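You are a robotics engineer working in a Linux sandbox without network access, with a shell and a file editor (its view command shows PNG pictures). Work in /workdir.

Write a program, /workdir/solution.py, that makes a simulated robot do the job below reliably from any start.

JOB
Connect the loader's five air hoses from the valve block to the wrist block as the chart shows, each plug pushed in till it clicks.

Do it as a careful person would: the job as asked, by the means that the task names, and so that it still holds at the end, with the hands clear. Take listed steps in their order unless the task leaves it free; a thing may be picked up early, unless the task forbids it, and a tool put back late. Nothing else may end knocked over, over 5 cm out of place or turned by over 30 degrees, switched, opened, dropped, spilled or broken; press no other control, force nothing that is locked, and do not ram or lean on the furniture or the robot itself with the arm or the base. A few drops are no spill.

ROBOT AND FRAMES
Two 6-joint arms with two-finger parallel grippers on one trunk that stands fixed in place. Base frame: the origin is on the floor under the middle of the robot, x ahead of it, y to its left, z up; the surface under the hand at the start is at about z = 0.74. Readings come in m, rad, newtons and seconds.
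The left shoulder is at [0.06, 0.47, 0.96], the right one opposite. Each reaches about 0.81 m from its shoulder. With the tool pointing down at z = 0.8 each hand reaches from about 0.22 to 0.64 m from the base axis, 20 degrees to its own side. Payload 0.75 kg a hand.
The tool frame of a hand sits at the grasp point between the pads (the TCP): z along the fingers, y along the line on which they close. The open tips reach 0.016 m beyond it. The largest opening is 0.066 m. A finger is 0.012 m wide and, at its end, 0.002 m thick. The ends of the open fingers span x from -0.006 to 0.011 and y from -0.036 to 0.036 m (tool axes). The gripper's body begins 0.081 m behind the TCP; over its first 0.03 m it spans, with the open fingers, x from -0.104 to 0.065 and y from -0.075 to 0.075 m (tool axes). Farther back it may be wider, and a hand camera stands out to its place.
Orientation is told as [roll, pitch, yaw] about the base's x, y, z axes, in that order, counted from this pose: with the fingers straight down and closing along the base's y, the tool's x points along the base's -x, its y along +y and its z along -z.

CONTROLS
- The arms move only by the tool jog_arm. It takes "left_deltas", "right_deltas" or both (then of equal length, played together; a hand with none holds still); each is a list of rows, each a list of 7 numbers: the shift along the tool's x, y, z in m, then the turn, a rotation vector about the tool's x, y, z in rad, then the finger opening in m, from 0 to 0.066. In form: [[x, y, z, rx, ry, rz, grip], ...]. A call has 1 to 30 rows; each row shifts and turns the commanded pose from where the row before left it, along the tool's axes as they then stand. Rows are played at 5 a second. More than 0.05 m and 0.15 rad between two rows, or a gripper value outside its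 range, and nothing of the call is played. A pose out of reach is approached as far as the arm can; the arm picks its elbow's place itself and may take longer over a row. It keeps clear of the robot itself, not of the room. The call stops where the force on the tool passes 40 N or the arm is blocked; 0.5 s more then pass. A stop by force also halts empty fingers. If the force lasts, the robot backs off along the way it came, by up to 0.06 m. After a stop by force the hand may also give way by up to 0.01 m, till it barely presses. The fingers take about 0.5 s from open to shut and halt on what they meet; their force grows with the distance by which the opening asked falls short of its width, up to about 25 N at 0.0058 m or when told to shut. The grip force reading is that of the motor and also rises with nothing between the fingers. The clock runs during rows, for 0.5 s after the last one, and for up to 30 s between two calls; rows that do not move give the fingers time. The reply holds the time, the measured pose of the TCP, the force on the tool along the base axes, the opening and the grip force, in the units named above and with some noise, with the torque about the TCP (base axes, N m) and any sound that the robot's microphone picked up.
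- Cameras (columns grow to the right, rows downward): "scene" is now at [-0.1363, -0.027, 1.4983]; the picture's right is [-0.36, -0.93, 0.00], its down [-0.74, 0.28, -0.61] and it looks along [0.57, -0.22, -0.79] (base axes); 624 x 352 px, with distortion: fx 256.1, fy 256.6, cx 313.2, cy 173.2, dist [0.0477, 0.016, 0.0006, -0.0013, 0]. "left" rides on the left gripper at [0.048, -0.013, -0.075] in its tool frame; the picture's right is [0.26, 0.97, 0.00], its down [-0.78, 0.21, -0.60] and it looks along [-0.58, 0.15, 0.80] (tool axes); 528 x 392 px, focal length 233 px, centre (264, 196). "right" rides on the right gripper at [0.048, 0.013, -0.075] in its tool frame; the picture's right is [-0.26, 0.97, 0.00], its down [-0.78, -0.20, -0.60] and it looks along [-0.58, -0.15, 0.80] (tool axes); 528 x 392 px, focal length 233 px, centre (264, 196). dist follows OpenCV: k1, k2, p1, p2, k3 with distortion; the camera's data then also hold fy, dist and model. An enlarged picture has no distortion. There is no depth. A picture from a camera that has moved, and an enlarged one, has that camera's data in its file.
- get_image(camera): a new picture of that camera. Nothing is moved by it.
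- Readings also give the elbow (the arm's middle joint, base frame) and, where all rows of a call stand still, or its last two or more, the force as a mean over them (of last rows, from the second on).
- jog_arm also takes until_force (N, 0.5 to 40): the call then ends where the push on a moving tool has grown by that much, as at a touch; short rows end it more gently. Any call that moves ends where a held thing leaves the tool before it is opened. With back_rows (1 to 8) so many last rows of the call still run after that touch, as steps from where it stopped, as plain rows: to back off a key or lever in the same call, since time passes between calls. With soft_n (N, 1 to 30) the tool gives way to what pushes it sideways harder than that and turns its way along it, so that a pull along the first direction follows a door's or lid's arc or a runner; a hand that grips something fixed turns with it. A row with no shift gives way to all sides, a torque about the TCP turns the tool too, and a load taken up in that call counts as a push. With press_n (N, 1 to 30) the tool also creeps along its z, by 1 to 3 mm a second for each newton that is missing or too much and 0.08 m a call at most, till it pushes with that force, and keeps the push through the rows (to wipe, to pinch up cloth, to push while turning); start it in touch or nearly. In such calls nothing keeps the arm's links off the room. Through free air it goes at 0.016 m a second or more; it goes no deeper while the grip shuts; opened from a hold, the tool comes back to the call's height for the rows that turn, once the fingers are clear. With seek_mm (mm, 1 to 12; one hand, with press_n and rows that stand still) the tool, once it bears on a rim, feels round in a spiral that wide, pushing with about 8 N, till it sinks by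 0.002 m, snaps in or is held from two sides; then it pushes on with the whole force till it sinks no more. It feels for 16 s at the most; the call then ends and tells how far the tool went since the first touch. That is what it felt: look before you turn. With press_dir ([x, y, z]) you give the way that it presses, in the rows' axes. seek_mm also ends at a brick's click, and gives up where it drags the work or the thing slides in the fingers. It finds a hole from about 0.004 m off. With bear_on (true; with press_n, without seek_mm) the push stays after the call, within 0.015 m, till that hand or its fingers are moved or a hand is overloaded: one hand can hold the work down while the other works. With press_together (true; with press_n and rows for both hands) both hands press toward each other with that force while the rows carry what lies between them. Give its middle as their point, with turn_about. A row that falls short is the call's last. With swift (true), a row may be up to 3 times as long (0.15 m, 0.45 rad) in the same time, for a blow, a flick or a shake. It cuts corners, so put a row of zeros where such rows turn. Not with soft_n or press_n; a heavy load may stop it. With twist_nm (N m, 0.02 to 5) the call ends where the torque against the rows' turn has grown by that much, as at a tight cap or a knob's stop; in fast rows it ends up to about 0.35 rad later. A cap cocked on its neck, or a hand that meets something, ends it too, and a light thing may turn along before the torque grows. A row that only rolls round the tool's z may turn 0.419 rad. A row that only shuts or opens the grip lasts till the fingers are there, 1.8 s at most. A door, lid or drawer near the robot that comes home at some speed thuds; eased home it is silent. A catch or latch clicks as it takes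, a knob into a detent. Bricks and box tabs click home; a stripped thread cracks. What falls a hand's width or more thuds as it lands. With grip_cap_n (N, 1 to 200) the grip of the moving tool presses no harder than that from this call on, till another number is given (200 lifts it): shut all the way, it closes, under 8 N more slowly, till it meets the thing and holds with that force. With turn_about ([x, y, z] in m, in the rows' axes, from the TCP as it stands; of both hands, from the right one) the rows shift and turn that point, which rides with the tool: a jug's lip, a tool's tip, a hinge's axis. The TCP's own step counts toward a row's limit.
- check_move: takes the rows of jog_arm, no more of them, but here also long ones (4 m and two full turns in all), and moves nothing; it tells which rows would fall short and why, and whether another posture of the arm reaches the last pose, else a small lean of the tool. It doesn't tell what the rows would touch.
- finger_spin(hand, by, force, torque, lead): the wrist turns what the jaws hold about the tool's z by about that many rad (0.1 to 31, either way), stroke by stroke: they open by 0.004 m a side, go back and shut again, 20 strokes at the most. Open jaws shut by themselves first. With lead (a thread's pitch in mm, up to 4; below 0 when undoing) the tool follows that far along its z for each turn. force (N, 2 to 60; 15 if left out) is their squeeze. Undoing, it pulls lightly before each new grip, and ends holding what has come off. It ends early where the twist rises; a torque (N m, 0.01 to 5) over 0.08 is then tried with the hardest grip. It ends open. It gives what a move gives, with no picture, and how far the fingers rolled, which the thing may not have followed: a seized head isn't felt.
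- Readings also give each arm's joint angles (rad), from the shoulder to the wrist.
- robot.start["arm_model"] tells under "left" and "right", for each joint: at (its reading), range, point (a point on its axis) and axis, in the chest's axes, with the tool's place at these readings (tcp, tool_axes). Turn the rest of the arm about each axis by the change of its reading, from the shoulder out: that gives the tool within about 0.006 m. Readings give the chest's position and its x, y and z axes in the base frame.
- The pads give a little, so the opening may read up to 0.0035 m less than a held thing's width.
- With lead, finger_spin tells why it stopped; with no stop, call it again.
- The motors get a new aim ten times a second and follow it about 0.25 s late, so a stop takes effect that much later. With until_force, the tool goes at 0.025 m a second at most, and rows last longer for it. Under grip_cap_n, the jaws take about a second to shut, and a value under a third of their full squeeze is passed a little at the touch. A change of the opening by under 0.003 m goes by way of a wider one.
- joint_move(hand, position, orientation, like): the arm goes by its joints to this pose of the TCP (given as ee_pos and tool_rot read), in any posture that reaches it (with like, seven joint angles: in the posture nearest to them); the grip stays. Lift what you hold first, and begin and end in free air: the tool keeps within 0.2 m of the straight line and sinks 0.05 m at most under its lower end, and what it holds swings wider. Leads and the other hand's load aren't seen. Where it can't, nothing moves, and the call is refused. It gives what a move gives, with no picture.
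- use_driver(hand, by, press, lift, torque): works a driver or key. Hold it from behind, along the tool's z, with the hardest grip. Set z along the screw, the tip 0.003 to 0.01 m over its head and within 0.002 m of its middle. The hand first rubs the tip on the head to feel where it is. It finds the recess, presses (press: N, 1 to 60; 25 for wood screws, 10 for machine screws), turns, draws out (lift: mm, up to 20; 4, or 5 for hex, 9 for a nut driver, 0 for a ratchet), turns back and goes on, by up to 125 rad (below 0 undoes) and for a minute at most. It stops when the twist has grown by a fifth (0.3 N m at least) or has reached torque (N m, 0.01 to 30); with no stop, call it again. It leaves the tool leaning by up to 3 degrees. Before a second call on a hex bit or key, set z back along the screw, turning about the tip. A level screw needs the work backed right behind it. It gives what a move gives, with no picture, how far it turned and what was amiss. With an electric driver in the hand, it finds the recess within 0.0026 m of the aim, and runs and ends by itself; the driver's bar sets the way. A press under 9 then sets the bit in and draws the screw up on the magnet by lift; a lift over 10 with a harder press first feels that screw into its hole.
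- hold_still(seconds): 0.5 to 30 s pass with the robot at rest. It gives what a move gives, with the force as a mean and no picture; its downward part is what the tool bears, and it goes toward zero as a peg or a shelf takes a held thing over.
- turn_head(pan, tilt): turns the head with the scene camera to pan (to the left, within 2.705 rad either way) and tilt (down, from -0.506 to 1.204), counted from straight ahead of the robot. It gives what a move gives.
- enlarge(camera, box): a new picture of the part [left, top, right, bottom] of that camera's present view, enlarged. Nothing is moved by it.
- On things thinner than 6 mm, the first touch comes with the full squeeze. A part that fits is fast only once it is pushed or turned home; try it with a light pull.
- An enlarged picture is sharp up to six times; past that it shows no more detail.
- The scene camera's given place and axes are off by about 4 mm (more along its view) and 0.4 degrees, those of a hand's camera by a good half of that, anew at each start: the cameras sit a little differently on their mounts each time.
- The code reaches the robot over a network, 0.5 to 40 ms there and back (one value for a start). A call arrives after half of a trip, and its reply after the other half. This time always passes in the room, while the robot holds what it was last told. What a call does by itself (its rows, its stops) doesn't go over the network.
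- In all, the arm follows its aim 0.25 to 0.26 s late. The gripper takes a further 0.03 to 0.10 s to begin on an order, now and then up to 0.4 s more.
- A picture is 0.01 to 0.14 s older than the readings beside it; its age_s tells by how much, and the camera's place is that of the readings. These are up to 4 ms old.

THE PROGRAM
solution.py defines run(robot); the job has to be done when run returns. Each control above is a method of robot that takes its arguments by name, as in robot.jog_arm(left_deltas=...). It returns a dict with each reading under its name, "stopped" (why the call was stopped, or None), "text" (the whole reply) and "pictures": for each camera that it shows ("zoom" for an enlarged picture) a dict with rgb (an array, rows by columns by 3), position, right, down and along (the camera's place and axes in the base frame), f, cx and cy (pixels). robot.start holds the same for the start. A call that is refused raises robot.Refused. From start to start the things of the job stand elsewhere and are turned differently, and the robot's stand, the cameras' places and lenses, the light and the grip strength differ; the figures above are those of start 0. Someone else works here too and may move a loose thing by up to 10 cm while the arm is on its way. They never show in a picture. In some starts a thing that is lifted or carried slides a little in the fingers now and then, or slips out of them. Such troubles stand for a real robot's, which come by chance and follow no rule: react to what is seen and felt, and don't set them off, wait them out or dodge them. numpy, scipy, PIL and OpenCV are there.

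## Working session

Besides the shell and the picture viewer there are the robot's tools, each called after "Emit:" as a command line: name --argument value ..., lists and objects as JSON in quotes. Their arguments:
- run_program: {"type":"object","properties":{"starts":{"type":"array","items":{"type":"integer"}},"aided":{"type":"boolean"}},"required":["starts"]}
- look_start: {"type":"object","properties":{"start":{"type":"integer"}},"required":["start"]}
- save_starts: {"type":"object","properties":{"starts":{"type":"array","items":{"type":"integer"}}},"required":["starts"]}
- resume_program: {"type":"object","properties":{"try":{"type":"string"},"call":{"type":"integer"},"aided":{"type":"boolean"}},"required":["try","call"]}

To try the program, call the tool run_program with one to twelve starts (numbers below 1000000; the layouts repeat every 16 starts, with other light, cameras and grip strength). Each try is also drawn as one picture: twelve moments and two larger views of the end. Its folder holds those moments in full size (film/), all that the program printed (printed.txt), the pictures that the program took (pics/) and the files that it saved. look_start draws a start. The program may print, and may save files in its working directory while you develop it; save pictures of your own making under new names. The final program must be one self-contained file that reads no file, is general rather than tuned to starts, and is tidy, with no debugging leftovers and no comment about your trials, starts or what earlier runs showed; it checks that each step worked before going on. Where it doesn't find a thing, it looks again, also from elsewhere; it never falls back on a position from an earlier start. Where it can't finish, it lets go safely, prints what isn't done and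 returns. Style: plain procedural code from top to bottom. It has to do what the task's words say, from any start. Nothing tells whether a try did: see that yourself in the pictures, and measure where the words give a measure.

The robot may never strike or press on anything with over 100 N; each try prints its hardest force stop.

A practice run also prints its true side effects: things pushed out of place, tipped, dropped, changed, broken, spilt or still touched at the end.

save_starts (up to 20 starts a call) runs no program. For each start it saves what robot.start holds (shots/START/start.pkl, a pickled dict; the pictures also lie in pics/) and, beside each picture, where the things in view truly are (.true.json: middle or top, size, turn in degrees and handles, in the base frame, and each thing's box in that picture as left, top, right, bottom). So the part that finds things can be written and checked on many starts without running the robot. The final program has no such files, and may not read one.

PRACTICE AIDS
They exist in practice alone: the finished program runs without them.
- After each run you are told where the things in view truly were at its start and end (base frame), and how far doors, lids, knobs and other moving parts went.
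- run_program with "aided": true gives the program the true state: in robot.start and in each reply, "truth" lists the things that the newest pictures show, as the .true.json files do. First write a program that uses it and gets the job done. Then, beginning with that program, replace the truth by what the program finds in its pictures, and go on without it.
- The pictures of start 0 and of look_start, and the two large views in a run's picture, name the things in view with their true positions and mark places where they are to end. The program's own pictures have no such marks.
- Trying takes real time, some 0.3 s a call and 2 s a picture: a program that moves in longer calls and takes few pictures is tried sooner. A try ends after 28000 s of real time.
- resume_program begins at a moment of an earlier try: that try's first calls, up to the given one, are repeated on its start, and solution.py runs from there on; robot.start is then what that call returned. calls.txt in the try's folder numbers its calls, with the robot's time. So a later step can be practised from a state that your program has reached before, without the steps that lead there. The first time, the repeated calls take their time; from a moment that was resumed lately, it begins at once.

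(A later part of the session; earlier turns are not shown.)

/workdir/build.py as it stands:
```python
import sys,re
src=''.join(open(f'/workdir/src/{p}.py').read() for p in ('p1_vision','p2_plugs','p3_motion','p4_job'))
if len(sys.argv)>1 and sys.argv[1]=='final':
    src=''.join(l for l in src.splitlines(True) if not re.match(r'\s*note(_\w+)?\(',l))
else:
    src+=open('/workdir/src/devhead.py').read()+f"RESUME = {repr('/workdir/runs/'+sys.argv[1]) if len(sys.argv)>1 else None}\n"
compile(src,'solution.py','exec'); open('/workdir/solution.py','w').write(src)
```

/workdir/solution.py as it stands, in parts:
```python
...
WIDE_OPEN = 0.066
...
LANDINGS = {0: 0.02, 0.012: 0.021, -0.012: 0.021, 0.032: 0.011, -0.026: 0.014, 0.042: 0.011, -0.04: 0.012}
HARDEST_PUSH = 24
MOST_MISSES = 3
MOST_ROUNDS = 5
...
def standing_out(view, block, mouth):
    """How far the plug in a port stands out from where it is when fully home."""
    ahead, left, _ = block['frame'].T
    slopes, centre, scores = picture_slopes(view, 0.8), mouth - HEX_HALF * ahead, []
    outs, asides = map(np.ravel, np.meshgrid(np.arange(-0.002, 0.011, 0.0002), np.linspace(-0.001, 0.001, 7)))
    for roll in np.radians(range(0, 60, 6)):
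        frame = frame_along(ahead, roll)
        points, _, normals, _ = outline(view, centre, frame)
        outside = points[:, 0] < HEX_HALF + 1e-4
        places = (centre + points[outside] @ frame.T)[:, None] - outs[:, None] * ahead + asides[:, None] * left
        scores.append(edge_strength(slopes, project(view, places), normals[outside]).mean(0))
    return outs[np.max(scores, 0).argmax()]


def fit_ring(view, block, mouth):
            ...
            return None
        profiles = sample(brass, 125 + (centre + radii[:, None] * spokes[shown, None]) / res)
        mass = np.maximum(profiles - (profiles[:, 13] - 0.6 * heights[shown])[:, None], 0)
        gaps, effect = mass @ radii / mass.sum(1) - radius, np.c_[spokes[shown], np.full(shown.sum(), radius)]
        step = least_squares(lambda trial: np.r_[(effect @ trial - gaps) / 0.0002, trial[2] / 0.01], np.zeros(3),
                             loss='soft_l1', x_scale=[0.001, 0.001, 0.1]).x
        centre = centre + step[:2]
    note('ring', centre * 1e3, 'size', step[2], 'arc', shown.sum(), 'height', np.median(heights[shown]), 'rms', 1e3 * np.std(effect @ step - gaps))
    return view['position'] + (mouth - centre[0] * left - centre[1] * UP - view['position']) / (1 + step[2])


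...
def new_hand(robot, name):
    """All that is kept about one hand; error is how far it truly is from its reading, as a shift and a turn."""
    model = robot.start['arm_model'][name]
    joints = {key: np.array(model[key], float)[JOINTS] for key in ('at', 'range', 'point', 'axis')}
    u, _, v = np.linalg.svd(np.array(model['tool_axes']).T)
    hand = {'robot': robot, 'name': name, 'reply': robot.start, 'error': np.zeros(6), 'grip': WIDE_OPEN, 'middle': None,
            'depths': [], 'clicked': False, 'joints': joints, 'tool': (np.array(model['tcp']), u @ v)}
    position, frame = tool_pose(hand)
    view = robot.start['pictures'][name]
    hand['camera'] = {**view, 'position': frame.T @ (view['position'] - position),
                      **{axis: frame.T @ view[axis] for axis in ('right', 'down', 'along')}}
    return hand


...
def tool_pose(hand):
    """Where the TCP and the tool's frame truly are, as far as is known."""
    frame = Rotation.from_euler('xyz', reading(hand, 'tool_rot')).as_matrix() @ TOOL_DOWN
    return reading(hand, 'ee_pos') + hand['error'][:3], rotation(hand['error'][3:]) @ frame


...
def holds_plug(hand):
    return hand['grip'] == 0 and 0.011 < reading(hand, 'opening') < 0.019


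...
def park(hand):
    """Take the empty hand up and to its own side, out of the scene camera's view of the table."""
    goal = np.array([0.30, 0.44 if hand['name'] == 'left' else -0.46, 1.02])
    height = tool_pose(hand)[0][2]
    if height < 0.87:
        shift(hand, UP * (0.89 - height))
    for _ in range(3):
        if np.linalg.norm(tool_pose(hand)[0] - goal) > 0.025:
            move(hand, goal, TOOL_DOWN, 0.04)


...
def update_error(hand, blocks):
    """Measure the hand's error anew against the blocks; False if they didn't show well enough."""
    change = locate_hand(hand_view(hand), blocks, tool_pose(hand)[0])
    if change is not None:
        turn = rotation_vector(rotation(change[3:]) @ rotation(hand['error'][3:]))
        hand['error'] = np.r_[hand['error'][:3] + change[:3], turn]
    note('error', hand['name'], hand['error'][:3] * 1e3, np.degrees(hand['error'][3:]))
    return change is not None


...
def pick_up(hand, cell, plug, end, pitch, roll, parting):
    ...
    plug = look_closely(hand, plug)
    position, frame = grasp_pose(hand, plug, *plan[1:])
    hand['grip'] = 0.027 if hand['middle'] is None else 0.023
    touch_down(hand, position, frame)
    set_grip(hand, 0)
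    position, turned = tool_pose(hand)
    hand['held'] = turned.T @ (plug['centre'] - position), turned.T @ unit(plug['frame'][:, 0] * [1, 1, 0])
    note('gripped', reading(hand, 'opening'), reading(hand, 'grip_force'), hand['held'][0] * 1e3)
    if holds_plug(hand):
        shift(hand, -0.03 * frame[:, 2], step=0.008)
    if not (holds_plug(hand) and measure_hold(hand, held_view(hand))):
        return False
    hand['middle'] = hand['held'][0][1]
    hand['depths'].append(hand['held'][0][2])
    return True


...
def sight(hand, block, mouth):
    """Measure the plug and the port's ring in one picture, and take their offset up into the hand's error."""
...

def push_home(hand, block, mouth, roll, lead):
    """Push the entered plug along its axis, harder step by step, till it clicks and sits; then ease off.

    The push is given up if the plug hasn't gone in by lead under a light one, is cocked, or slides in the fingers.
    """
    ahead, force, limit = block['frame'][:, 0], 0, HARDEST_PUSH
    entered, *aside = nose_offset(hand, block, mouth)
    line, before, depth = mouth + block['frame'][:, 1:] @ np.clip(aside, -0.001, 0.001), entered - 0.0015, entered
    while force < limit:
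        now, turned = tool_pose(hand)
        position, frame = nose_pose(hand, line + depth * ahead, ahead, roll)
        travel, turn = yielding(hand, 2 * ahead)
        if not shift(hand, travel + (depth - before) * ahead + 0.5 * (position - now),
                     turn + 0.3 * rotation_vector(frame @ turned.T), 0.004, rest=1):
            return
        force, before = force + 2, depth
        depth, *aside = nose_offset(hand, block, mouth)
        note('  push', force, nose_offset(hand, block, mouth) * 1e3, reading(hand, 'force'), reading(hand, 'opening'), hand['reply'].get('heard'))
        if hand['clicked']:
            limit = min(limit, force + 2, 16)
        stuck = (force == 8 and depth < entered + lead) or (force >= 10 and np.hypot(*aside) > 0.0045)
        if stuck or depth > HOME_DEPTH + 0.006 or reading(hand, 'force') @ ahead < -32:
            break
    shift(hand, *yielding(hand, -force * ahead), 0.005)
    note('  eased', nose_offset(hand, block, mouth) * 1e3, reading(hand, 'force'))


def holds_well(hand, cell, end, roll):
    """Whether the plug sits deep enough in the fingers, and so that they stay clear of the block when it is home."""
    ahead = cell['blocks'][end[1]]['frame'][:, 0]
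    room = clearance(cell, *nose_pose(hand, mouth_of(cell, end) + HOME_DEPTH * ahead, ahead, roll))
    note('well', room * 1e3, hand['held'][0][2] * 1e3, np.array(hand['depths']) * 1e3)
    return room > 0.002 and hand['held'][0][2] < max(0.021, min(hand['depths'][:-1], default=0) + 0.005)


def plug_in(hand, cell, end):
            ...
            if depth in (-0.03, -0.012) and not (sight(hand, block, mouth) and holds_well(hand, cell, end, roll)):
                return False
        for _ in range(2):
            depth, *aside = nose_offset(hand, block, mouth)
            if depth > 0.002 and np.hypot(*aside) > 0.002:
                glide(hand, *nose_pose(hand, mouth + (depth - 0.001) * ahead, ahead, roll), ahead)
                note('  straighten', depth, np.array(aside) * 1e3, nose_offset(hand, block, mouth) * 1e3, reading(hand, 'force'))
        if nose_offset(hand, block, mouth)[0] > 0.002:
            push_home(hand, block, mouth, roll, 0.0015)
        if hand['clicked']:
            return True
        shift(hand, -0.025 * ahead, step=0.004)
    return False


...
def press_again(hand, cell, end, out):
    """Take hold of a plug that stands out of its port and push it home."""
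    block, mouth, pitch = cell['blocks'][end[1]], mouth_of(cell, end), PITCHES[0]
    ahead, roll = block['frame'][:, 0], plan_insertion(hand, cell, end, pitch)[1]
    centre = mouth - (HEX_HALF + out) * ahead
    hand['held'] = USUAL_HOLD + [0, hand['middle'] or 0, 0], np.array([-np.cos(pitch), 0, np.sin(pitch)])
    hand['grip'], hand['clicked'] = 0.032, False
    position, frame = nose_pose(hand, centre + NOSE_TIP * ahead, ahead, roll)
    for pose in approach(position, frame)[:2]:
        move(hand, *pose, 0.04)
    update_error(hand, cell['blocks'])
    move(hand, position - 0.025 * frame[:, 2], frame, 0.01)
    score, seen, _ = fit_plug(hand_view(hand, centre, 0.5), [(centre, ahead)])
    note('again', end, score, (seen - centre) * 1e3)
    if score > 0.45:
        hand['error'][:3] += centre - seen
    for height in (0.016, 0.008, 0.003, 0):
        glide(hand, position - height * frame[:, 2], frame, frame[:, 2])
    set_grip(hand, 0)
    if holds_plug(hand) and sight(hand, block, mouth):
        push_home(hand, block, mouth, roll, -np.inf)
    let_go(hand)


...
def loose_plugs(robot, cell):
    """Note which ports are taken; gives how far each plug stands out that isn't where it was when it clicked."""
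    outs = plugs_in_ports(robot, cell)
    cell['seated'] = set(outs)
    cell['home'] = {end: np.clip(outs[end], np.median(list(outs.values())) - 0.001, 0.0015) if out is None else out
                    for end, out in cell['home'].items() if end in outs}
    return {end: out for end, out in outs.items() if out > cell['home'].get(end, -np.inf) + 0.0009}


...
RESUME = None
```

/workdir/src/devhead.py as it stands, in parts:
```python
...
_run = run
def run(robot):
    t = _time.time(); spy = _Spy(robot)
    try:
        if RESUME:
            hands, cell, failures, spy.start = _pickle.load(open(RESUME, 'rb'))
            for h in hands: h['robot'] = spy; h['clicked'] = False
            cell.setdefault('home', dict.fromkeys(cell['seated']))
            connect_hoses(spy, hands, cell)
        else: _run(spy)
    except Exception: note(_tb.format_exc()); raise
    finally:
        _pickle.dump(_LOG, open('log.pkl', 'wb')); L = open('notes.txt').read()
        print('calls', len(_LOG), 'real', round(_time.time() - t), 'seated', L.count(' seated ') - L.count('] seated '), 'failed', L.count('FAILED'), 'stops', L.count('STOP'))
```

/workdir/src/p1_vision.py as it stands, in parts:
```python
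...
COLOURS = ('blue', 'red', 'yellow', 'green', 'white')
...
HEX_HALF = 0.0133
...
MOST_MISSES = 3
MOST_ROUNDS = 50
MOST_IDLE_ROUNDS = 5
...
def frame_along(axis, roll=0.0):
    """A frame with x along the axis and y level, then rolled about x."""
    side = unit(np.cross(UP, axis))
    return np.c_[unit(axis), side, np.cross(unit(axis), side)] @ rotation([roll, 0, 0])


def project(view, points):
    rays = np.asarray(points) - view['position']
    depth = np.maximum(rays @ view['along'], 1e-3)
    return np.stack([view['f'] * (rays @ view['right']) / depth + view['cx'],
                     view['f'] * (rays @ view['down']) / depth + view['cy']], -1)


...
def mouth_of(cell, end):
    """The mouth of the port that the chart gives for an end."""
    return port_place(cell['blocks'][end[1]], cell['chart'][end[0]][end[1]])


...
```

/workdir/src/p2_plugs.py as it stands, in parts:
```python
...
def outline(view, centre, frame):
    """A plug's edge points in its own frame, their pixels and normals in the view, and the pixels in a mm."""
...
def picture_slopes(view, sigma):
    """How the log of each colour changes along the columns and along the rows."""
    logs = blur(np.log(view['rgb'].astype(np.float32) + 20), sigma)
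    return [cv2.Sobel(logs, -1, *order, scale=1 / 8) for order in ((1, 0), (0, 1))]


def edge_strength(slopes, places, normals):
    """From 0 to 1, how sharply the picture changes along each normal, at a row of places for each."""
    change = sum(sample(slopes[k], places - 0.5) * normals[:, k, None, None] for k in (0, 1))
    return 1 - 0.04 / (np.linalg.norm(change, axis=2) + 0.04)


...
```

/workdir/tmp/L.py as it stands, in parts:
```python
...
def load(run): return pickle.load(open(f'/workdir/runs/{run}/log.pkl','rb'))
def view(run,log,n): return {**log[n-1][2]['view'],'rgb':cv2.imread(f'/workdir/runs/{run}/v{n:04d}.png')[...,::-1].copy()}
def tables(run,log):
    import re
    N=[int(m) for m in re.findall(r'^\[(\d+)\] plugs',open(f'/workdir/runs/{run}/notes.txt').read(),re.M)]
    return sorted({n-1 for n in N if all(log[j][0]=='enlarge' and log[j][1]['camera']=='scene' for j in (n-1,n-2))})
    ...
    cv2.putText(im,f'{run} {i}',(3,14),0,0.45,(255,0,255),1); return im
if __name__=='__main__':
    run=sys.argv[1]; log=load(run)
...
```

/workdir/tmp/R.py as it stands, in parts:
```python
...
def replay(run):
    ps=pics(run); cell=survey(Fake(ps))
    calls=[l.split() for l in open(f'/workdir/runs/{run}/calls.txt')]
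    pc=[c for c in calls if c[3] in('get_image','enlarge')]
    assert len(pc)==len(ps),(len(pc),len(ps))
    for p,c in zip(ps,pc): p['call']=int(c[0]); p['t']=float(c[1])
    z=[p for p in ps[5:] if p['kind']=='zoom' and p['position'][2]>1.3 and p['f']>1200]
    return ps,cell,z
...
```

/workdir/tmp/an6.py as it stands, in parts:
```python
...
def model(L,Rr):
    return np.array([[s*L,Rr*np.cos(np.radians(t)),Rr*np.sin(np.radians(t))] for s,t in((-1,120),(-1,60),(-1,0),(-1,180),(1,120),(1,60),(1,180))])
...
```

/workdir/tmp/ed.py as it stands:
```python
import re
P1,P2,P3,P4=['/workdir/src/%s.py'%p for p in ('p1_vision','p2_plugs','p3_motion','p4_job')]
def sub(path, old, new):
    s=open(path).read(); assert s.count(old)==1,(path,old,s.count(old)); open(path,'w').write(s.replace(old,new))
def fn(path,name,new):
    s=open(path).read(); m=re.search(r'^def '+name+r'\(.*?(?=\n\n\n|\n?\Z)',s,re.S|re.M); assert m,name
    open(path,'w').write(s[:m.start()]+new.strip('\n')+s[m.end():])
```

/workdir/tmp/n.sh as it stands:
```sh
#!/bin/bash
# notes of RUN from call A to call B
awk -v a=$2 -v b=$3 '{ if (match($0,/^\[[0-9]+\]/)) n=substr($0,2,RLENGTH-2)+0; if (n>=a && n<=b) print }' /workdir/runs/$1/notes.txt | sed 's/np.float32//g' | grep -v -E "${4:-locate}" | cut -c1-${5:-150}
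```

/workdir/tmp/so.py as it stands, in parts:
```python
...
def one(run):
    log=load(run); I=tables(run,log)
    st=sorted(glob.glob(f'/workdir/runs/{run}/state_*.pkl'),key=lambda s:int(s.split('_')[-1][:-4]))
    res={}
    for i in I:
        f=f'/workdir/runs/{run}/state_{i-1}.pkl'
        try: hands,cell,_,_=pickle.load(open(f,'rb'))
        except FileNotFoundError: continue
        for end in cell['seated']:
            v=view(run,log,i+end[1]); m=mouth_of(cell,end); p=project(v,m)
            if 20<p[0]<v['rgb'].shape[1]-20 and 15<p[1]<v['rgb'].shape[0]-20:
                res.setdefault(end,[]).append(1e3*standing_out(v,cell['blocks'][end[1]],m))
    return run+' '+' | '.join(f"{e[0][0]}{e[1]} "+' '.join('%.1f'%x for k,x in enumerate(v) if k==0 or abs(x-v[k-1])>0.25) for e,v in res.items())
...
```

```bash
cd /workdir/tmp; cat > q5.py <<'EOF'
from L import *
import re,multiprocessing as mp
OUTS=np.arange(-0.004, 0.011, 0.0002)
def curve(view, block, mouth):
    ahead, left, _ = block['frame'].T
    slopes, centre, scores = picture_slopes(view, 0.8), mouth - HEX_HALF * ahead, []
    outs, asides = map(np.ravel, np.meshgrid(OUTS, np.linspace(-0.001, 0.001, 7)))
    for roll in np.radians(range(0, 60, 6)):
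        frame = frame_along(ahead, roll)
        points, _, normals, _ = outline(view, centre, frame)
        outside = points[:, 0] < HEX_HALF + 1e-4
        places = (centre + points[outside] @ frame.T)[:, None] - outs[:, None] * ahead + asides[:, None] * left
        scores.append(edge_strength(slopes, project(view, places), normals[outside]).mean(0))
    return np.array(scores).reshape(10,7,-1).max((0,1))
def one(d):
    cv2.setNumThreads(1)
    run=d.split('/')[-1]; log=load(run); st=sorted(glob.glob(d+'/state_*.pkl'))
    if not st: return []
    cell=pickle.load(open(st[0],'rb'))[1]; out=[]; truth=[]
    L=re.findall(r'^\[(\d+)\] ports(.*)',open(d+'/notes.txt').read(),re.M)
    for n,txt in L:
        n=int(n)
        for name,val in re.findall(r'(\w\d) (-?[\d.]+)',txt):
            end=({c[0]:c for c in COLOURS}[name[0]],int(name[1])); m=mouth_of(cell,end); k=n-1+end[1]
            T=[t for t in log[k-1][2].get('truth',[]) if 'plug' in str(t.get('name')) and end[0] in t['name'] and abs(t['middle'][1]-m[1])<0.01 and t['middle'][0]>0.49]
            out.append((run,end,n,T[0]['middle'][0] if T else np.nan,curve(view(run,log,k),cell['blocks'][end[1]],m)))
    return out
if __name__=='__main__':
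    ds=sorted(glob.glob('/workdir/runs/02[45]_*')+glob.glob('/workdir/runs/03[12]_*'))
    with mp.Pool(4) as p: R=sum(p.map(one,ds),[])
    pickle.dump(R,open('curves.pkl','wb')); print(len(R))
EOF
time python3 q5.py 2>&1 | tail -3; cat > q6.py <<'EOF'
import pickle,numpy as np,collections
np.set_printoptions(precision=2,suppress=True,linewidth=200)
R=pickle.load(open('curves.pkl','rb')); O=np.arange(-4,11,0.2)[:len(R[0][4])]
print(collections.Counter(round(r[3],4) for r in R if r[3]==r[3]))
def cen(S,d): w=np.maximum(S-S.max()+d,0); return w@O/w.sum()
for name,f in [('argmax',lambda S:O[S.argmax()])]+[(f'c{d}',lambda S,d=d:cen(S,d)) for d in (0.015,0.025,0.04,0.06)]:
    G=collections.defaultdict(list)
    for r in R: G[r[:2]].append((r[3],f(r[4])))
    ab=np.array([v for g in G.values() for t,v in g if t>0.5035]); df=np.array([v-g[0][1] for g in G.values() if g[0][0]>0.5035 for t,v in g[1:] if t>0.5035])
    print(name,'abs',np.percentile(ab,[0,1,50,99,100]),'diff',np.percentile(df,[0,1,50,99,99.8,100]))
    if name=='c0.04':
        for k,g in G.items():
            if any(t<0.5035 for t,v in g) or max(v for t,v in g)-g[0][1]>0.5: print('  ',k,' '.join(f'{str(t)[-1]}:{v:.1f}' for t,v in g))
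EOF
python3 q6.py
```

```text
    raise self._value
KeyError: 'middle'
real	0m1.626s
user	0m2.162s
sys	0m0.259s
Traceback (most recent call last):
  File "/workdir/tmp/q6.py", line 3, in <module>
    R=pickle.load(open('curves.pkl','rb')); O=np.arange(-4,11,0.2)[:len(R[0][4])]
                  ~~~~^^^^^^^^^^^^^^^^^^^
FileNotFoundError: [Errno 2] No such file or directory: 'curves.pkl'
```

```bash
cd /workdir/tmp; cat tr.py; python3 -c "
from L import *
log=load('032_start100'); print(log[-2][2]['truth'][:2])"
```

```text
import pickle,sys
log=pickle.load(open(f'/workdir/runs/{sys.argv[1]}/log.pkl','rb')); last=None
for n,(name,k,rep) in enumerate(log,1):
    if int(sys.argv[3])<=n<=int(sys.argv[4]):
        m=[t['centre'] for t in rep.get('truth') or [] if t['name']==sys.argv[2]+' hose plug' and t['centre'][0]<0.5]
        if m and (last is None or len(m)!=len(last) or max(abs(a-b) for p,q in zip(m,last) for a,b in zip(p,q))>0.015): print(n,m,end='; '); last=m
[{'name': 'green air hose', 'centre': [0.416, -0.127, 0.77], 'corners': [[0.44, 0.02, 0.777], [0.42, -0.257, 0.772], [0.483, -0.287, 0.784], [0.483, 0.036, 0.784]], 'top_z': 0.784}, {'name': 'green hose plug', 'centre': [0.504, 0.036, 0.785], 'size': [0.015, 0.018, 0.046], 'yaw': -86.0, 'tilt': 91, 'foot_top_z': [0.775, 0.795]}]
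```

```bash
cd /workdir/tmp; sed -i "s/t\['middle'\]/t['centre']/g; s/T\[0\]\['middle'\]/T[0]['centre']/" q5.py; time python3 q5.py 2>&1 | tail -3; python3 q6.py
```

```text
3052
Counter({0.504: 3020, 0.503: 30, 0.502: 2})
argmax abs [-1.8 -1.2  0.   1.4  2. ] diff [-2.   -0.6   0.    1.2   1.34  1.6 ]
c0.015 abs [-1.65 -0.93  0.06  1.39  1.95] diff [-1.79 -0.62 -0.02  0.79  0.92  1.18]
c0.025 abs [-1.58 -0.89  0.06  1.42  1.99] diff [-1.78 -0.6  -0.02  0.81  0.98  1.07]
c0.04 abs [-1.46 -0.93  0.05  1.46  2.01] diff [-1.77 -0.63 -0.02  0.77  1.03  1.06]
   ('024_start1', ('red', 0)) 4:-1.5 4:-1.2 4:-1.2 4:-0.7 4:-0.7 4:-0.6 4:-0.6 4:-0.6 4:-0.6 4:-0.6 4:-0.6
   ('024_start10', ('red', 0)) 4:-0.4 2:1.9 4:-0.4 4:-0.3 4:-0.3 4:-0.3 4:-0.3 4:-0.3 4:-0.3 4:-0.3 4:-0.3 4:-0.3
   ('024_start10', ('white', 0)) 3:-0.1 3:-0.0 3:0.1 3:0.1 3:0.1
   ('024_start12', ('yellow', 0)) 4:-0.1 4:-0.2 4:-0.2 3:-0.1 3:-0.2 3:-0.1 3:-0.1 3:-0.0 3:-0.1 3:-0.0 3:-0.1
   ('025_start30', ('yellow', 0)) 4:-0.9 4:-0.5 4:-0.3 4:-0.3 4:-0.3 4:-0.4 4:-0.3 4:-0.4 4:-0.4 4:-0.4 4:-0.4 4:-0.4 4:-0.3 4:-0.3 4:-0.4 4:-0.3 4:-0.4 4:-0.4 4:-0.4 4:-0.4 4:-0.3 4:-0.3 4:-0.4 4:-0.3 4:-0.4 4:-0.4 4:-0.4 4:-0.4 4:-0.3 4:-0.3 4:-0.3 4:-0.4 4:-0.3 4:-0.3 4:-0.3 4:-0.4 4:-0.4 4:-0.4 4:-0.4 4:-0.4 4:-0.3 4:-0.3 4:-0.4 4:-0.4 4:-0.3 4:-0.4 4:-0.4 4:-0.3 4:-0.3 4:-0.3
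   ('031_start28', ('yellow', 0)) 4:-0.3 4:-0.2 2:1.7 4:-0.4 4:-0.4 4:-0.4 4:-0.4 4:-0.4 4:-0.4 4:-0.4 4:-0.4
   ('031_start29', ('green', 0)) 4:-1.4 4:-1.4 4:-0.6 4:-0.5 4:-0.6 4:-0.4 4:-0.4 4:-0.4
   ('031_start46', ('yellow', 0)) 4:0.0 4:0.0 4:0.0 3:0.2 3:1.0 3:1.0 3:1.0 3:1.0 3:1.0 3:1.0 3:1.0 3:1.0
   ('032_start102', ('blue', 1)) 3:1.7 3:1.5 3:1.5 3:1.5 3:1.5
   ('032_start103', ('red', 0)) 4:-1.0 4:-0.8 4:-0.2 4:-0.3 4:0.0 4:-0.1 4:0.0 4:0.0 4:0.0 4:-0.1 4:0.0 4:-0.1 4:0.0
   ('032_start106', ('red', 0)) 4:0.1 4:0.1 4:0.1 4:0.1 4:0.1 4:0.1 4:0.1 4:0.1 4:0.0 4:0.0 4:0.0 4:0.0 4:0.0 4:0.0 4:0.0 4:0.0 4:0.0 3:-0.9 3:-0.9
   ('032_start106', ('white', 1)) 4:-0.3 4:-0.3 4:-0.2 4:-0.2 4:-0.1 4:-0.1 4:-0.1 4:-0.1 4:-0.0 4:-0.0 4:-0.0 4:0.0 4:0.1 4:0.2 4:0.2
   ('032_start108', ('white', 0)) 4:0.3 4:0.3 4:0.2 4:0.2 4:0.3 4:0.2 4:0.3 3:1.8 4:0.3 4:0.3 4:0.3 4:0.3 4:0.3
   ('032_start108', ('white', 1)) 4:0.1 4:0.1 4:0.1 4:0.1 4:0.1 4:1.1 4:1.1 4:1.1 4:1.1
c0.06 abs [-1.36 -0.97 -0.    1.42  1.99] diff [-1.76 -0.73 -0.01  0.63  0.86  1.13]
real	4m22.993s
user	8m6.434s
sys	0m18.951s
```

```bash
cd /workdir/tmp; cat > s3.py <<'EOF'
import re,glob,numpy as np
np.set_printoptions(precision=1,suppress=True,linewidth=200)
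num=lambda s:list(map(float,re.findall(r'-?\d+\.?\d*(?:e-?\d+)?',s)))
X=[]
for f in sorted(glob.glob('../runs/02[45]_*/notes.txt')+glob.glob('../runs/03[12]_*/notes.txt')):
    for l in open(f):
        if '] hold ' in l: h=num(l.replace('np.float32','').split('hold')[1])
        if '== after' in l and 'seated' in l: X.append(h)
X=np.array(X); print(np.percentile(X[:,:4],[0,1,50,99,100],axis=0), np.percentile(np.degrees(np.arcsin(X[:,6])),[0,1,50,99,100]))
EOF
python3 s3.py
cat > e42.py <<'EOF'
from ed import *
sub(P2,'''    outs, asides = map(np.ravel, np.meshgrid(np.arange(-0.002, 0.011, 0.0002), np.linspace(-0.001, 0.001, 7)))
''','''    outs, asides = np.meshgrid(np.arange(-0.004, 0.011, 0.0002), np.linspace(-0.001, 0.001, 7))
    shifts = asides.reshape(-1, 1) * left - outs.reshape(-1, 1) * ahead
''')
sub(P2,'''        places = (centre + points[outside] @ frame.T)[:, None] - outs[:, None] * ahead + asides[:, None] * left
        scores.append(edge_strength(slopes, project(view, places), normals[outside]).mean(0))
    return outs[np.max(scores, 0).argmax()]
''','''        places = (centre + points[outside] @ frame.T)[:, None] + shifts
        scores.append(edge_strength(slopes, project(view, places), normals[outside]).mean(0).reshape(outs.shape))
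    best = np.max(scores, (0, 1))
    return np.average(outs[0], weights=np.maximum(best - best.max() + 0.05, 0))
''')
sub(P2,'''    return view['position'] + (mouth - centre[0]''','''    if abs(step[2]) > 0.045 or np.std(effect @ step - gaps) > 0.0003:
        return None
    return view['position'] + (mouth - centre[0]''')
sub(P3,'''    hand = {'robot': robot, 'name': name, 'reply': robot.start, 'error': np.zeros(6), 'grip': WIDE_OPEN, 'middle': None,
            'depths': [], 'clicked': False, 'joints': joints, 'tool': (np.array(model['tcp']), u @ v)}
''','''    hand = {'robot': robot, 'name': name, 'reply': robot.start, 'error': np.zeros(6), 'errors': [], 'grip': WIDE_OPEN,
            'middle': None, 'depths': [], 'clicked': False, 'joints': joints, 'tool': (np.array(model['tcp']), u @ v)}
''')
sub(P3,'''        hand['error'] = np.r_[hand['error'][:3] + change[:3], turn]
''','''        hand['error'] = np.r_[hand['error'][:3] + change[:3], turn]
        hand['errors'].append(hand['error'].copy())
''')
sub(P3,'''    """Take the empty hand up and to its own side, out of the scene camera's view of the table."""
''','''    """Take the empty hand out of the scene camera's view of the table, and go back to its usual error."""
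    if hand['errors']:
        hand['error'] = np.median(hand['errors'], 0)
''')
sub(P4,'''    cell['home'] = {end: np.clip(outs[end], np.median(list(outs.values())) - 0.001, 0.0015) if out is None else out
                    for end, out in cell['home'].items() if end in outs}
    return {end: out for end, out in outs.items() if out > cell['home'].get(end, -np.inf) + 0.0009}
''','''    cell['home'] = {end: np.clip(outs[end], -0.0005, 0.0012) if out is None else out
                    for end, out in cell['home'].items() if end in outs}
    return {end: out for end, out in outs.items() if out > cell['home'].get(end, -np.inf) + 0.0012}
''')
D='/workdir/src/devhead.py'
sub(D,'''        if RESUME:
''','''        if RESUME and RESUME.endswith('start.pkl'):
            global new_hand
            spy.start = _pickle.load(open(RESUME, 'rb')); _nh = new_hand
            new_hand = lambda r, n: {**_nh(r, n), 'reply': robot.start}
            _run(spy)
        elif RESUME:
''')
EOF
python3 e42.py; cd ..; python3 build.py ../shots/2000/start.pkl; sed -i 's/^MOST_ROUNDS = 50/MOST_ROUNDS = 6/' solution.py; tail -1 solution.py
```

```text
[[ 0.5 -7.8 -6.8  5.8]
 [ 0.5 -6.5 -6.1  8.4]
 [ 0.6 -2.9 -0.5 14. ]
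 [ 0.7  1.8  3.  20.4]
 [ 0.7  2.8  3.7 21.6]] [ 8.6 12.  25.8 31.7 39.4]
RESUME = '/workdir/runs/../shots/2000/start.pkl'
```

Emit:
resume_program --try "033_start2000" --call 252 --aided true

```text
start 2000: the program ran to its end; ended at 278 s after 15 calls; force stops 0; side effects: none; picture: runs/036_start2000/film.png
truly, at the start (base frame, m): green air hose middle [0.325, -0.167, 0.744]; green hose plug middle [0.371, 0.058, 0.748], turned 50.0 degrees; green hose plug middle [0.315, -0.397, 0.748], turned 116.0 degrees; blue air hose middle [0.239, -0.004, 0.744]; blue hose plug middle [0.196, 0.223, 0.748], turned 101.0 degrees; blue hose plug middle [0.282, -0.231, 0.748], turned 21.0 degrees; white air hose middle [0.28, -0.101, 0.75]; white hose plug middle [0.307, 0.124, 0.748], turned 165.0 degrees; white hose plug middle [0.323, -0.323, 0.748], turned 21.0 degrees; red air hose middle [0.421, -0.021, 0.745]; red hose plug middle [0.478, 0.203, 0.748], turned 27.0 degrees; red hose plug middle [0.361, -0.243, 0.748], turned 106.0 degrees; yellow air hose middle [0.435, -0.074, 0.743]; yellow hose plug middle [0.403, 0.154, 0.748], turned 53.0 degrees; yellow hose plug middle [0.443, -0.3, 0.748], turned 36.0 degrees
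truly, at the end (base frame, m): green air hose middle [0.356, -0.101, 0.755]; green hose plug middle [0.504, 0.036, 0.785], turned 84.0 degrees; green hose plug middle [0.3, -0.317, 0.748], turned 160.0 degrees; blue air hose middle [0.239, -0.004, 0.744]; blue hose plug middle [0.282, -0.231, 0.748], turned 24.0 degrees; white air hose middle [0.28, -0.101, 0.75]; white hose plug middle [0.307, 0.124, 0.748], turned 165.0 degrees; white hose plug middle [0.323, -0.323, 0.748], turned 21.0 degrees; red air hose middle [0.399, 0.005, 0.761]; red hose plug middle [0.504, 0.124, 0.785], turned 88.0 degrees; red hose plug middle [0.504, -0.112, 0.784], turned -155.0 degrees; yellow air hose middle [0.413, -0.085, 0.768]; yellow hose plug middle [0.499, 0.079, 0.784], turned -84.0 degrees; yellow hose plug middle [0.504, -0.244, 0.785], turned 90.0 degrees; clamp nut middle [0.415, -0.64, 0.87], turned -90.0 degrees; new cartridge middle [0.385, -0.5, 0.77], turned 90.0 degrees
No hose is connected: the blocks or the chart were not found.
calls 15 real 27 seated 0 failed 0 stops 0
```

```bash
cd /workdir/tmp; python3 - <<'EOF'
from R import *
for s in (2000,2008):
    ps,cell,z=replay(f'033_start{s}'); pickle.dump(cell,open(f'/workdir/shots/{s}/cell.pkl','wb'))
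from ed import *
sub('/workdir/src/devhead.py',"""            global new_hand
""","""            global new_hand, survey
            survey = lambda r: _pickle.load(open(RESUME.replace('start.pkl', 'cell.pkl'), 'rb'))
""")
EOF
cd ..; python3 build.py ../shots/2000/start.pkl; sed -i 's/^MOST_ROUNDS = 50/MOST_ROUNDS = 7/' solution.py
```

```text
(no output)
```

Emit:
resume_program --try "033_start2000" --call 252 --aided true

```text
start 2000: the program ran to its end; ended at 545 s after 241 calls; force stops 0; side effects: none; picture: runs/037_start2000/film.png
truly, at the start (base frame, m): green air hose middle [0.325, -0.167, 0.744]; green hose plug middle [0.371, 0.058, 0.748], turned 50.0 degrees; green hose plug middle [0.315, -0.397, 0.748], turned 116.0 degrees; blue air hose middle [0.239, -0.004, 0.744]; blue hose plug middle [0.196, 0.223, 0.748], turned 101.0 degrees; blue hose plug middle [0.282, -0.231, 0.748], turned 21.0 degrees; white air hose middle [0.28, -0.101, 0.75]; white hose plug middle [0.307, 0.124, 0.748], turned 165.0 degrees; white hose plug middle [0.323, -0.323, 0.748], turned 21.0 degrees; red air hose middle [0.421, -0.021, 0.745]; red hose plug middle [0.478, 0.203, 0.748], turned 27.0 degrees; red hose plug middle [0.361, -0.243, 0.748], turned 106.0 degrees; yellow air hose middle [0.435, -0.074, 0.743]; yellow hose plug middle [0.403, 0.154, 0.748], turned 53.0 degrees; yellow hose plug middle [0.443, -0.3, 0.748], turned 36.0 degrees
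truly, at the end (base frame, m): green air hose middle [0.348, -0.086, 0.755]; green hose plug middle [0.504, 0.036, 0.785], turned 94.0 degrees; green hose plug middle [0.292, -0.298, 0.748], turned 171.0 degrees; blue air hose middle [0.239, -0.004, 0.744]; blue hose plug middle [0.282, -0.231, 0.748], turned 40.0 degrees; white air hose middle [0.352, -0.107, 0.759]; white hose plug middle [0.504, -0.007, 0.785], turned 88.0 degrees; white hose plug middle [0.359, -0.305, 0.748], turned 23.0 degrees; red air hose middle [0.4, 0.004, 0.762]; red hose plug middle [0.504, 0.124, 0.785], turned 90.0 degrees; red hose plug middle [0.503, -0.113, 0.785], turned -83.0 degrees; yellow air hose middle [0.416, -0.083, 0.77]; yellow hose plug middle [0.504, 0.08, 0.784], turned -87.0 degrees; yellow hose plug middle [0.504, -0.244, 0.785], turned 85.0 degrees; clamp nut middle [0.415, -0.64, 0.87], turned -90.0 degrees; new cartridge middle [0.385, -0.5, 0.77], turned 90.0 degrees
Not done: the blue hose is not plugged into the valve block.
Not done: the blue hose is not plugged into the wrist block.
Not done: the green hose is not plugged into the wrist block.
Not done: the white hose is not plugged into the wrist block.
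calls 241 real 426 seated 1 failed 1 stops 0
```

```bash
cd /workdir; tmp/n.sh 037_start2000 0 150 'locate|ring|block' 110 | sed 's/ None$//' | head -120
```

```text
[2] error left [ 0.648  2.617 -2.321] [ 3.224 -0.216 -0.237]
[6] error right [-2.794  4.682  4.634] [-0.307 -0.309  1.631]
[9] ports r0 0.2 y0 5.7 g0 -0.6 r1 0.9 y1 -0.1
[12] error left [ 2.741  0.427 -4.544] [ 3.719 -0.733  0.354]
[14] again ('green', 0) 0.5147 [ 1.05   1.468 -1.354]
[20] hold 0.5702 [-5.557  0.856 14.798] [-0.9   -0.001  0.437] 0.0158
[20] sight [ 0.235  0.491 -1.208] nose [14.221  0.573 -0.669]
[21]   push 2 [14.388  0.629 -0.68 ] [-11.3   9.3   3.7] 0.0158
[22]   push 4 [14.686  0.752 -0.974] [-14.2  10.6   4.5] 0.0158
[23]   push 6 [14.985  0.648 -0.674] [-15.1   9.8   3.1] 0.0161
[24]   push 8 [15.36   0.484 -0.846] [-12.1   2.5   5.2] 0.0161
[25]   push 10 [15.459  0.361 -1.149] [-18.    6.3   4.9] 0.0161
[26]   push 12 [15.733  0.365 -1.22 ] [-19.4   5.7   4.3] 0.016
[27]   push 14 [16.879  0.313 -1.27 ] [-16.   -0.6   6.4] 0.016
[28]   push 16 [17.684  0.498 -1.273] [-21.6   1.1   4.2] 0.0158
[29]   push 18 [18.109  0.841 -1.097] [-23.3   5.2   3.3] 0.0158
[30]   push 20 [20.622  0.903 -0.857] [-27.1   7.7   1.6] 0.0158
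[31]   eased [20.205 -0.439 -1.161] [-12.   11.1   7. ]
[37] ports r0 0.3 y0 5.7 g0 -1.2 r1 0.9 y1 -0.2
[40] error left [ 0.535  0.225 -1.933] [ 3.34   0.146 -0.589]
[42] again ('red', 0) 0.5917 [1.501 1.152 0.68 ]
[48] hold 0.5903 [-2.215  1.42  14.387] [-0.894  0.028  0.447] 0.014
[48] sight [ 0.847 -0.117 -1.255] nose [13.127  1.159 -0.551]
[49]   push 2 [13.332  1.163 -0.656] [-9.9  5.6  2.9] 0.014
[50]   push 4 [13.446  1.032 -0.816] [-11.4   4.8   4.8] 0.014
[51]   push 6 [13.647  1.003 -0.819] [-12.    3.1   6.8] 0.014
[52]   push 8 [13.681  1.156 -0.555] [-12.1  -0.9   6.1] 0.014
[53]   push 10 [13.807  1.108 -0.589] [-17.8   2.5   7.9] 0.014
[54]   push 12 [13.834  1.153 -0.522] [-19.4   2.4   7.4] 0.014
[55]   push 14 [14.036  1.234 -0.521] [-22.    3.8   7.9] 0.014
[56]   push 16 [14.698  1.096 -0.158] [-19.7   1.6   7.7] 0.0141
[57]   push 18 [14.905  0.988 -0.167] [-25.1   3.6   6.4] 0.014
[58]   push 20 [15.207  1.184 -0.167] [-28.1   5.7   6.3] 0.014
[59]   push 22 [16.13   1.134 -0.004] [-29.6   5.8   4.7] 0.014
[60]   push 24 [18.334  1.354 -0.108] [-32.2   8.    3.7] 0.014
[61]   eased [18.488  0.303 -0.566] [-11.3   7.2  11.1]
[67] ports r0 -0.5 y0 5.7 g0 -1.2 r1 0.8 y1 -0.2
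[70] error right [-1.204  8.144  3.663] [-0.297 -0.586  1.797]
[72] again ('red', 1) 0.5472 [-1.532 -0.672  1.534]
[78] hold 0.5573 [-4.273 -3.406 12.852] [-0.916 -0.029  0.4  ] 0.0164
[78] sight [-0.889  0.013  0.139] nose [10.203 -1.597  3.757]
[79]   push 2 [10.303 -0.978  3.342] [-12.3  -7.8   3.3] 0.0164
[80]   push 4 [10.498 -0.678  2.996] [-11.7  -5.5   4.6] 0.0164
[81]   push 6 [10.855 -0.386  2.257] [-15.2  -6.9   3.5] 0.0164
[82]   push 8 [10.917 -0.242  2.097] [-19.1  -7.1   5. ] 0.0164
[83]   push 10 [11.092  0.064  1.833] [-21.1  -7.    5.4] 0.0164
[84]   push 12 [11.19   0.128  1.733] [-22.8  -7.6   5.4] 0.0164
[85]   push 14 [11.252  0.378  1.501] [-25.1  -8.3   5.1] 0.0164
[86]   push 16 [12.571  0.486  1.455] [-22.6  -3.    6.2] 0.0164
[87]   push 18 [12.871  0.482  1.455] [-29.   -8.3   3.5] 0.0164
[88]   push 20 [15.126  0.149  2.086] [-24.6  -1.8   3.3] 0.0164
[89]   push 22 [17.333  0.353  2.021] [-29.4  -6.    2.3] 0.0164
[90]   push 24 [21.872  0.3    2.561] [-30.   -5.2   1.4] 0.0164
[91]   eased [21.765 -0.31   2.   ] [-11.9  -8.1   7.2]
[97] ports r0 -0.5 y0 5.7 g0 -1.1 r1 -0.1 y1 -0.2
[100] error left [ 1.313  0.147 -0.251] [ 3.13  -0.132 -0.424]
[102] again ('yellow', 0) 0.5633 [ 2.742 -0.405  0.988]
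[108] hold 0.6614 [-0.195  1.316 12.646] [-0.895  0.038  0.444] 0.014
[108] sight [ 0.13  -1.653 -1.381] nose [6.119 0.098 0.08 ]
[109]   push 2 [6.288 0.22  0.107] [-9.4  7.5  3.7] 0.0139
[110]   push 4 [6.718 0.458 0.27 ] [-10.3   4.4   3.7] 0.0139
[111]   push 6 [7.045 0.653 0.337] [-13.4   5.8   4.1] 0.0139
[112]   push 8 [ 7.36   0.724 -0.066] [-18.    7.6   4.9] 0.0139
[113]   push 10 [9.198 0.636 0.216] [-12.8   2.6   1.5] 0.0139
[114] HEARD snap
[114]   push 12 [11.529  0.77   0.277] [-21.3   7.8   3.9] 0.0139 snap
[115]   push 14 [11.83   0.915  0.282] [-26.9  11.4   6.3] 0.0139
[116]   eased [11.379 -0.155  0.195] [-10.9   8.4   7.1]
[122] ports r0 -0.5 y0 1.0 g0 -1.1 r1 -0.0 y1 -0.2
[125] error right [-0.795  7.931  4.128] [-0.445 -0.506  1.933]
[127] again ('yellow', 1) 0.5649 [-2.246 -0.724  3.756]
[133] hold 0.5301 [-4.929 -2.978 15.804] [-0.919  0.023  0.394] 0.0158
[133] sight None nose [13.919  0.25   0.952]
[134]   push 2 [14.333  0.332  0.767] [-10.5  -4.1   3.3] 0.0158
[135]   push 4 [14.266  0.404  0.552] [-13.2  -3.5   2.4] 0.0158
[136]   push 6 [14.398  0.62   0.384] [-14.9  -2.9   1.9] 0.0158
[137]   push 8 [14.127  0.776  0.239] [-17.   -4.8  -0.3] 0.0158
[138]   push 10 [14.094  0.706  0.193] [-19.2  -3.8  -1. ] 0.0158
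[139]   push 12 [14.151  0.606  0.132] [-20.4  -3.9  -2.3] 0.0158
[140]   push 14 [14.152  0.706  0.132] [-20.2  -3.3  -1.9] 0.0158
[141]   push 16 [14.202  0.65   0.039] [-22.5  -2.9  -1.3] 0.0158
[142]   push 18 [14.327  0.817  0.049] [-25.6  -4.9  -2.2] 0.0158
[143]   push 20 [14.403  0.814 -0.024] [-24.   -1.7  -3.8] 0.0158
[144]   push 22 [15.131  0.958  0.337] [-24.2  -0.8  -3.1] 0.0158
[145]   push 24 [16.673  0.92   0.973] [-26.7  -2.6  -5.1] 0.0157
[146]   eased [16.465  0.18   1.171] [-2.7 -0.1 -1. ]
```

```bash
cd /workdir; for r in 024_start10 031_start28 032_start108; do n=$(grep -m1 "again" runs/$r/notes.txt | sed 's/^\[\([0-9]*\)\].*/\1/'); tmp/n.sh $r $n $((n+20)) 'locate|ring|hold|ports' 60 | sed 's/ \+/ /g; s/\] \[.*//' | tr '\n' ';'; echo; echo; done
cd tmp; cat > e43.py <<'EOF'
from ed import *
sub(P4,'''def push_home(hand, block, mouth, roll, lead):
    """Push the entered plug along its axis, harder step by step, till it clicks and sits; then ease off.
''','''def push_home(hand, block, mouth, roll, lead, limit):
    """Push the entered plug along its axis, harder step by step up to limit, till it clicks and sits; then ease off.
''')
sub(P4,'''    ahead, force, limit = block['frame'][:, 0], 0, HARDEST_PUSH
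''','''    ahead, force = block['frame'][:, 0], 0
''')
sub(P4,"limit = min(limit, force + 2, 16)","limit = min(limit, force + 2, SETTLING_PUSH)")
sub(P4,"push_home(hand, block, mouth, roll, 0.0015)","push_home(hand, block, mouth, roll, 0.0015, HARDEST_PUSH)")
sub(P4,'''    if holds_plug(hand) and sight(hand, block, mouth):
        push_home(hand, block, mouth, roll, -np.inf)
''','''    if holds_plug(hand):
        position, frame = tool_pose(hand)
        hand['held'] = frame.T @ (centre - position), frame.T @ ahead
        push_home(hand, block, mouth, roll, -np.inf, SETTLING_PUSH if out < 0.0025 else HARDEST_PUSH)
''')
sub(P1,"HARDEST_PUSH = 24\n","SETTLING_PUSH = 16\nHARDEST_PUSH = 24\n")
sub(P4,'''    """Whether the plug sits deep enough in the fingers, and so that they stay clear of the block when it is home."""
''','''    """Whether the plug sits firmly in the fingers, and so that they stay clear of the block when it is home."""
''')
sub(P4,'''    return room > 0.002 and hand['held'][0][2] < max(0.021, min(hand['depths'][:-1], default=0) + 0.005)
''','''    along, _, depth = hand['held'][0]
    return room > 0.002 and along > -0.011 and depth < max(0.021, min(hand['depths'][:-1], default=0) + 0.005)
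''')
EOF
python3 e43.py; cd ..; python3 build.py ../shots/2000/start.pkl; sed -i 's/^MOST_ROUNDS = 50/MOST_ROUNDS = 5/' solution.py
```

```text
[128] again ('red', 0) 0.4575 [ 1.914 -1.395 -1.607];[134] sight [ 0.536 -1.571 -1.053] nose [9.948 0.009 0.074];[135] push 2 [10.036 -0.037 -0.086;[136] push 4 [11.381 -0.109 0.08 ;[137] push 6 [11.787 -0.199 -0.015;[138] push 8 [11.681 -0.014 -0.145;[139] push 10 [11.8 -0.113 -0.177;[140] push 12 [11.793 -0.203 -0.307;[141] push 14 [11.792 -0.181 -0.41 ;[142] push 16 [12.726 -0.165 0.022;[143] push 18 [13.031 -0.447 0.027;[144] push 20 [13.433 -0.567 0.03 ;[145] push 22 [13.931 -0.453 0.227;[146] push 24 [15.758 -0.586 0.623;[147] eased [16.004 -0.134 0.647;

[249] again ('yellow', 0) 0.5532 [-1.878 -1.211 2.773];[255] sight None nose [10.17 1.169 -0.938];[256] push 2 [10.333 1.184 -0.946;[257] push 4 [10.988 0.915 -1.173;[258] push 6 [12.005 0.904 -1. ;[259] push 8 [12.126 0.844 -1.032;[260] push 10 [12.432 0.598 -1.095;[261] push 12 [12.742 0.665 -1.16 ;[262] push 14 [13.995 0.657 -0.587;[263] push 16 [14.276 0.611 -0.619;[264] push 18 [16.819 0.311 -0.275;[265] push 20 [18.531 0.344 0.197;[266] push 22 [22.571 0.564 0.898;[267] eased [22.735 1.132 0.615;

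[527] again ('white', 0) 0.5825 [ 0.355 -0.566 -0.021];[533] sight [ 0.236 -1.055 -0.256] nose [10.822 -0.014 -0.02;[534] push 2 [10.939 -0.077 -0.308;[535] push 4 [10.914 -0.13 -0.367;[536] push 6 [11.822 0.153 -0.504;[537] push 8 [12.355 0.147 -0.43 ;[538] push 10 [12.346 -0.043 -0.536;[539] push 12 [12.346 -0.143 -0.436;[540] push 14 [12.427 -0.197 -0.477;[541] push 16 [12.966 -0.261 -0.039;[542] push 18 [14.395 0.088 0.345;[543] push 20 [17.723 -0.103 0.763;[544] push 22 [22.103 -0.063 1.526;[545] eased [22.517 0.595 0.631;
```

Emit:
resume_program --try "033_start2000" --call 252 --aided true

```text
start 2000: the program ran to its end; ended at 426 s after 132 calls; force stops 0; side effects: none; picture: runs/038_start2000/film.png
truly, at the start (base frame, m): green air hose middle [0.325, -0.167, 0.744]; green hose plug middle [0.371, 0.058, 0.748], turned 50.0 degrees; green hose plug middle [0.315, -0.397, 0.748], turned 116.0 degrees; blue air hose middle [0.239, -0.004, 0.744]; blue hose plug middle [0.196, 0.223, 0.748], turned 101.0 degrees; blue hose plug middle [0.282, -0.231, 0.748], turned 21.0 degrees; white air hose middle [0.28, -0.101, 0.75]; white hose plug middle [0.307, 0.124, 0.748], turned 165.0 degrees; white hose plug middle [0.323, -0.323, 0.748], turned 21.0 degrees; red air hose middle [0.421, -0.021, 0.745]; red hose plug middle [0.478, 0.203, 0.748], turned 27.0 degrees; red hose plug middle [0.361, -0.243, 0.748], turned 106.0 degrees; yellow air hose middle [0.435, -0.074, 0.743]; yellow hose plug middle [0.403, 0.154, 0.748], turned 53.0 degrees; yellow hose plug middle [0.443, -0.3, 0.748], turned 36.0 degrees
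truly, at the end (base frame, m): green air hose middle [0.356, -0.101, 0.755]; green hose plug middle [0.504, 0.036, 0.785], turned 99.0 degrees; green hose plug middle [0.3, -0.316, 0.748], turned 158.0 degrees; blue air hose middle [0.239, -0.004, 0.744]; blue hose plug middle [0.282, -0.231, 0.748], turned 24.0 degrees; white air hose middle [0.28, -0.101, 0.75]; white hose plug middle [0.307, 0.124, 0.748], turned 165.0 degrees; white hose plug middle [0.323, -0.323, 0.748], turned 20.0 degrees; red air hose middle [0.4, 0.004, 0.762]; red hose plug middle [0.504, 0.124, 0.785], turned 90.0 degrees; red hose plug middle [0.504, -0.112, 0.785], turned -79.0 degrees; yellow air hose middle [0.416, -0.084, 0.769]; yellow hose plug middle [0.504, 0.08, 0.785], turned -87.0 degrees; yellow hose plug middle [0.504, -0.244, 0.785], turned 91.0 degrees; clamp nut middle [0.415, -0.64, 0.87], turned -90.0 degrees; new cartridge middle [0.385, -0.5, 0.77], turned 90.0 degrees
Not done: the blue hose is not plugged into the valve block.
Not done: the blue hose is not plugged into the wrist block.
Not done: the green hose is not plugged into the wrist block.
Not done: the white hose is not plugged into the valve block.
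Not done: the white hose is not plugged into the wrist block.
calls 132 real 210 seated 0 failed 0 stops 0
```

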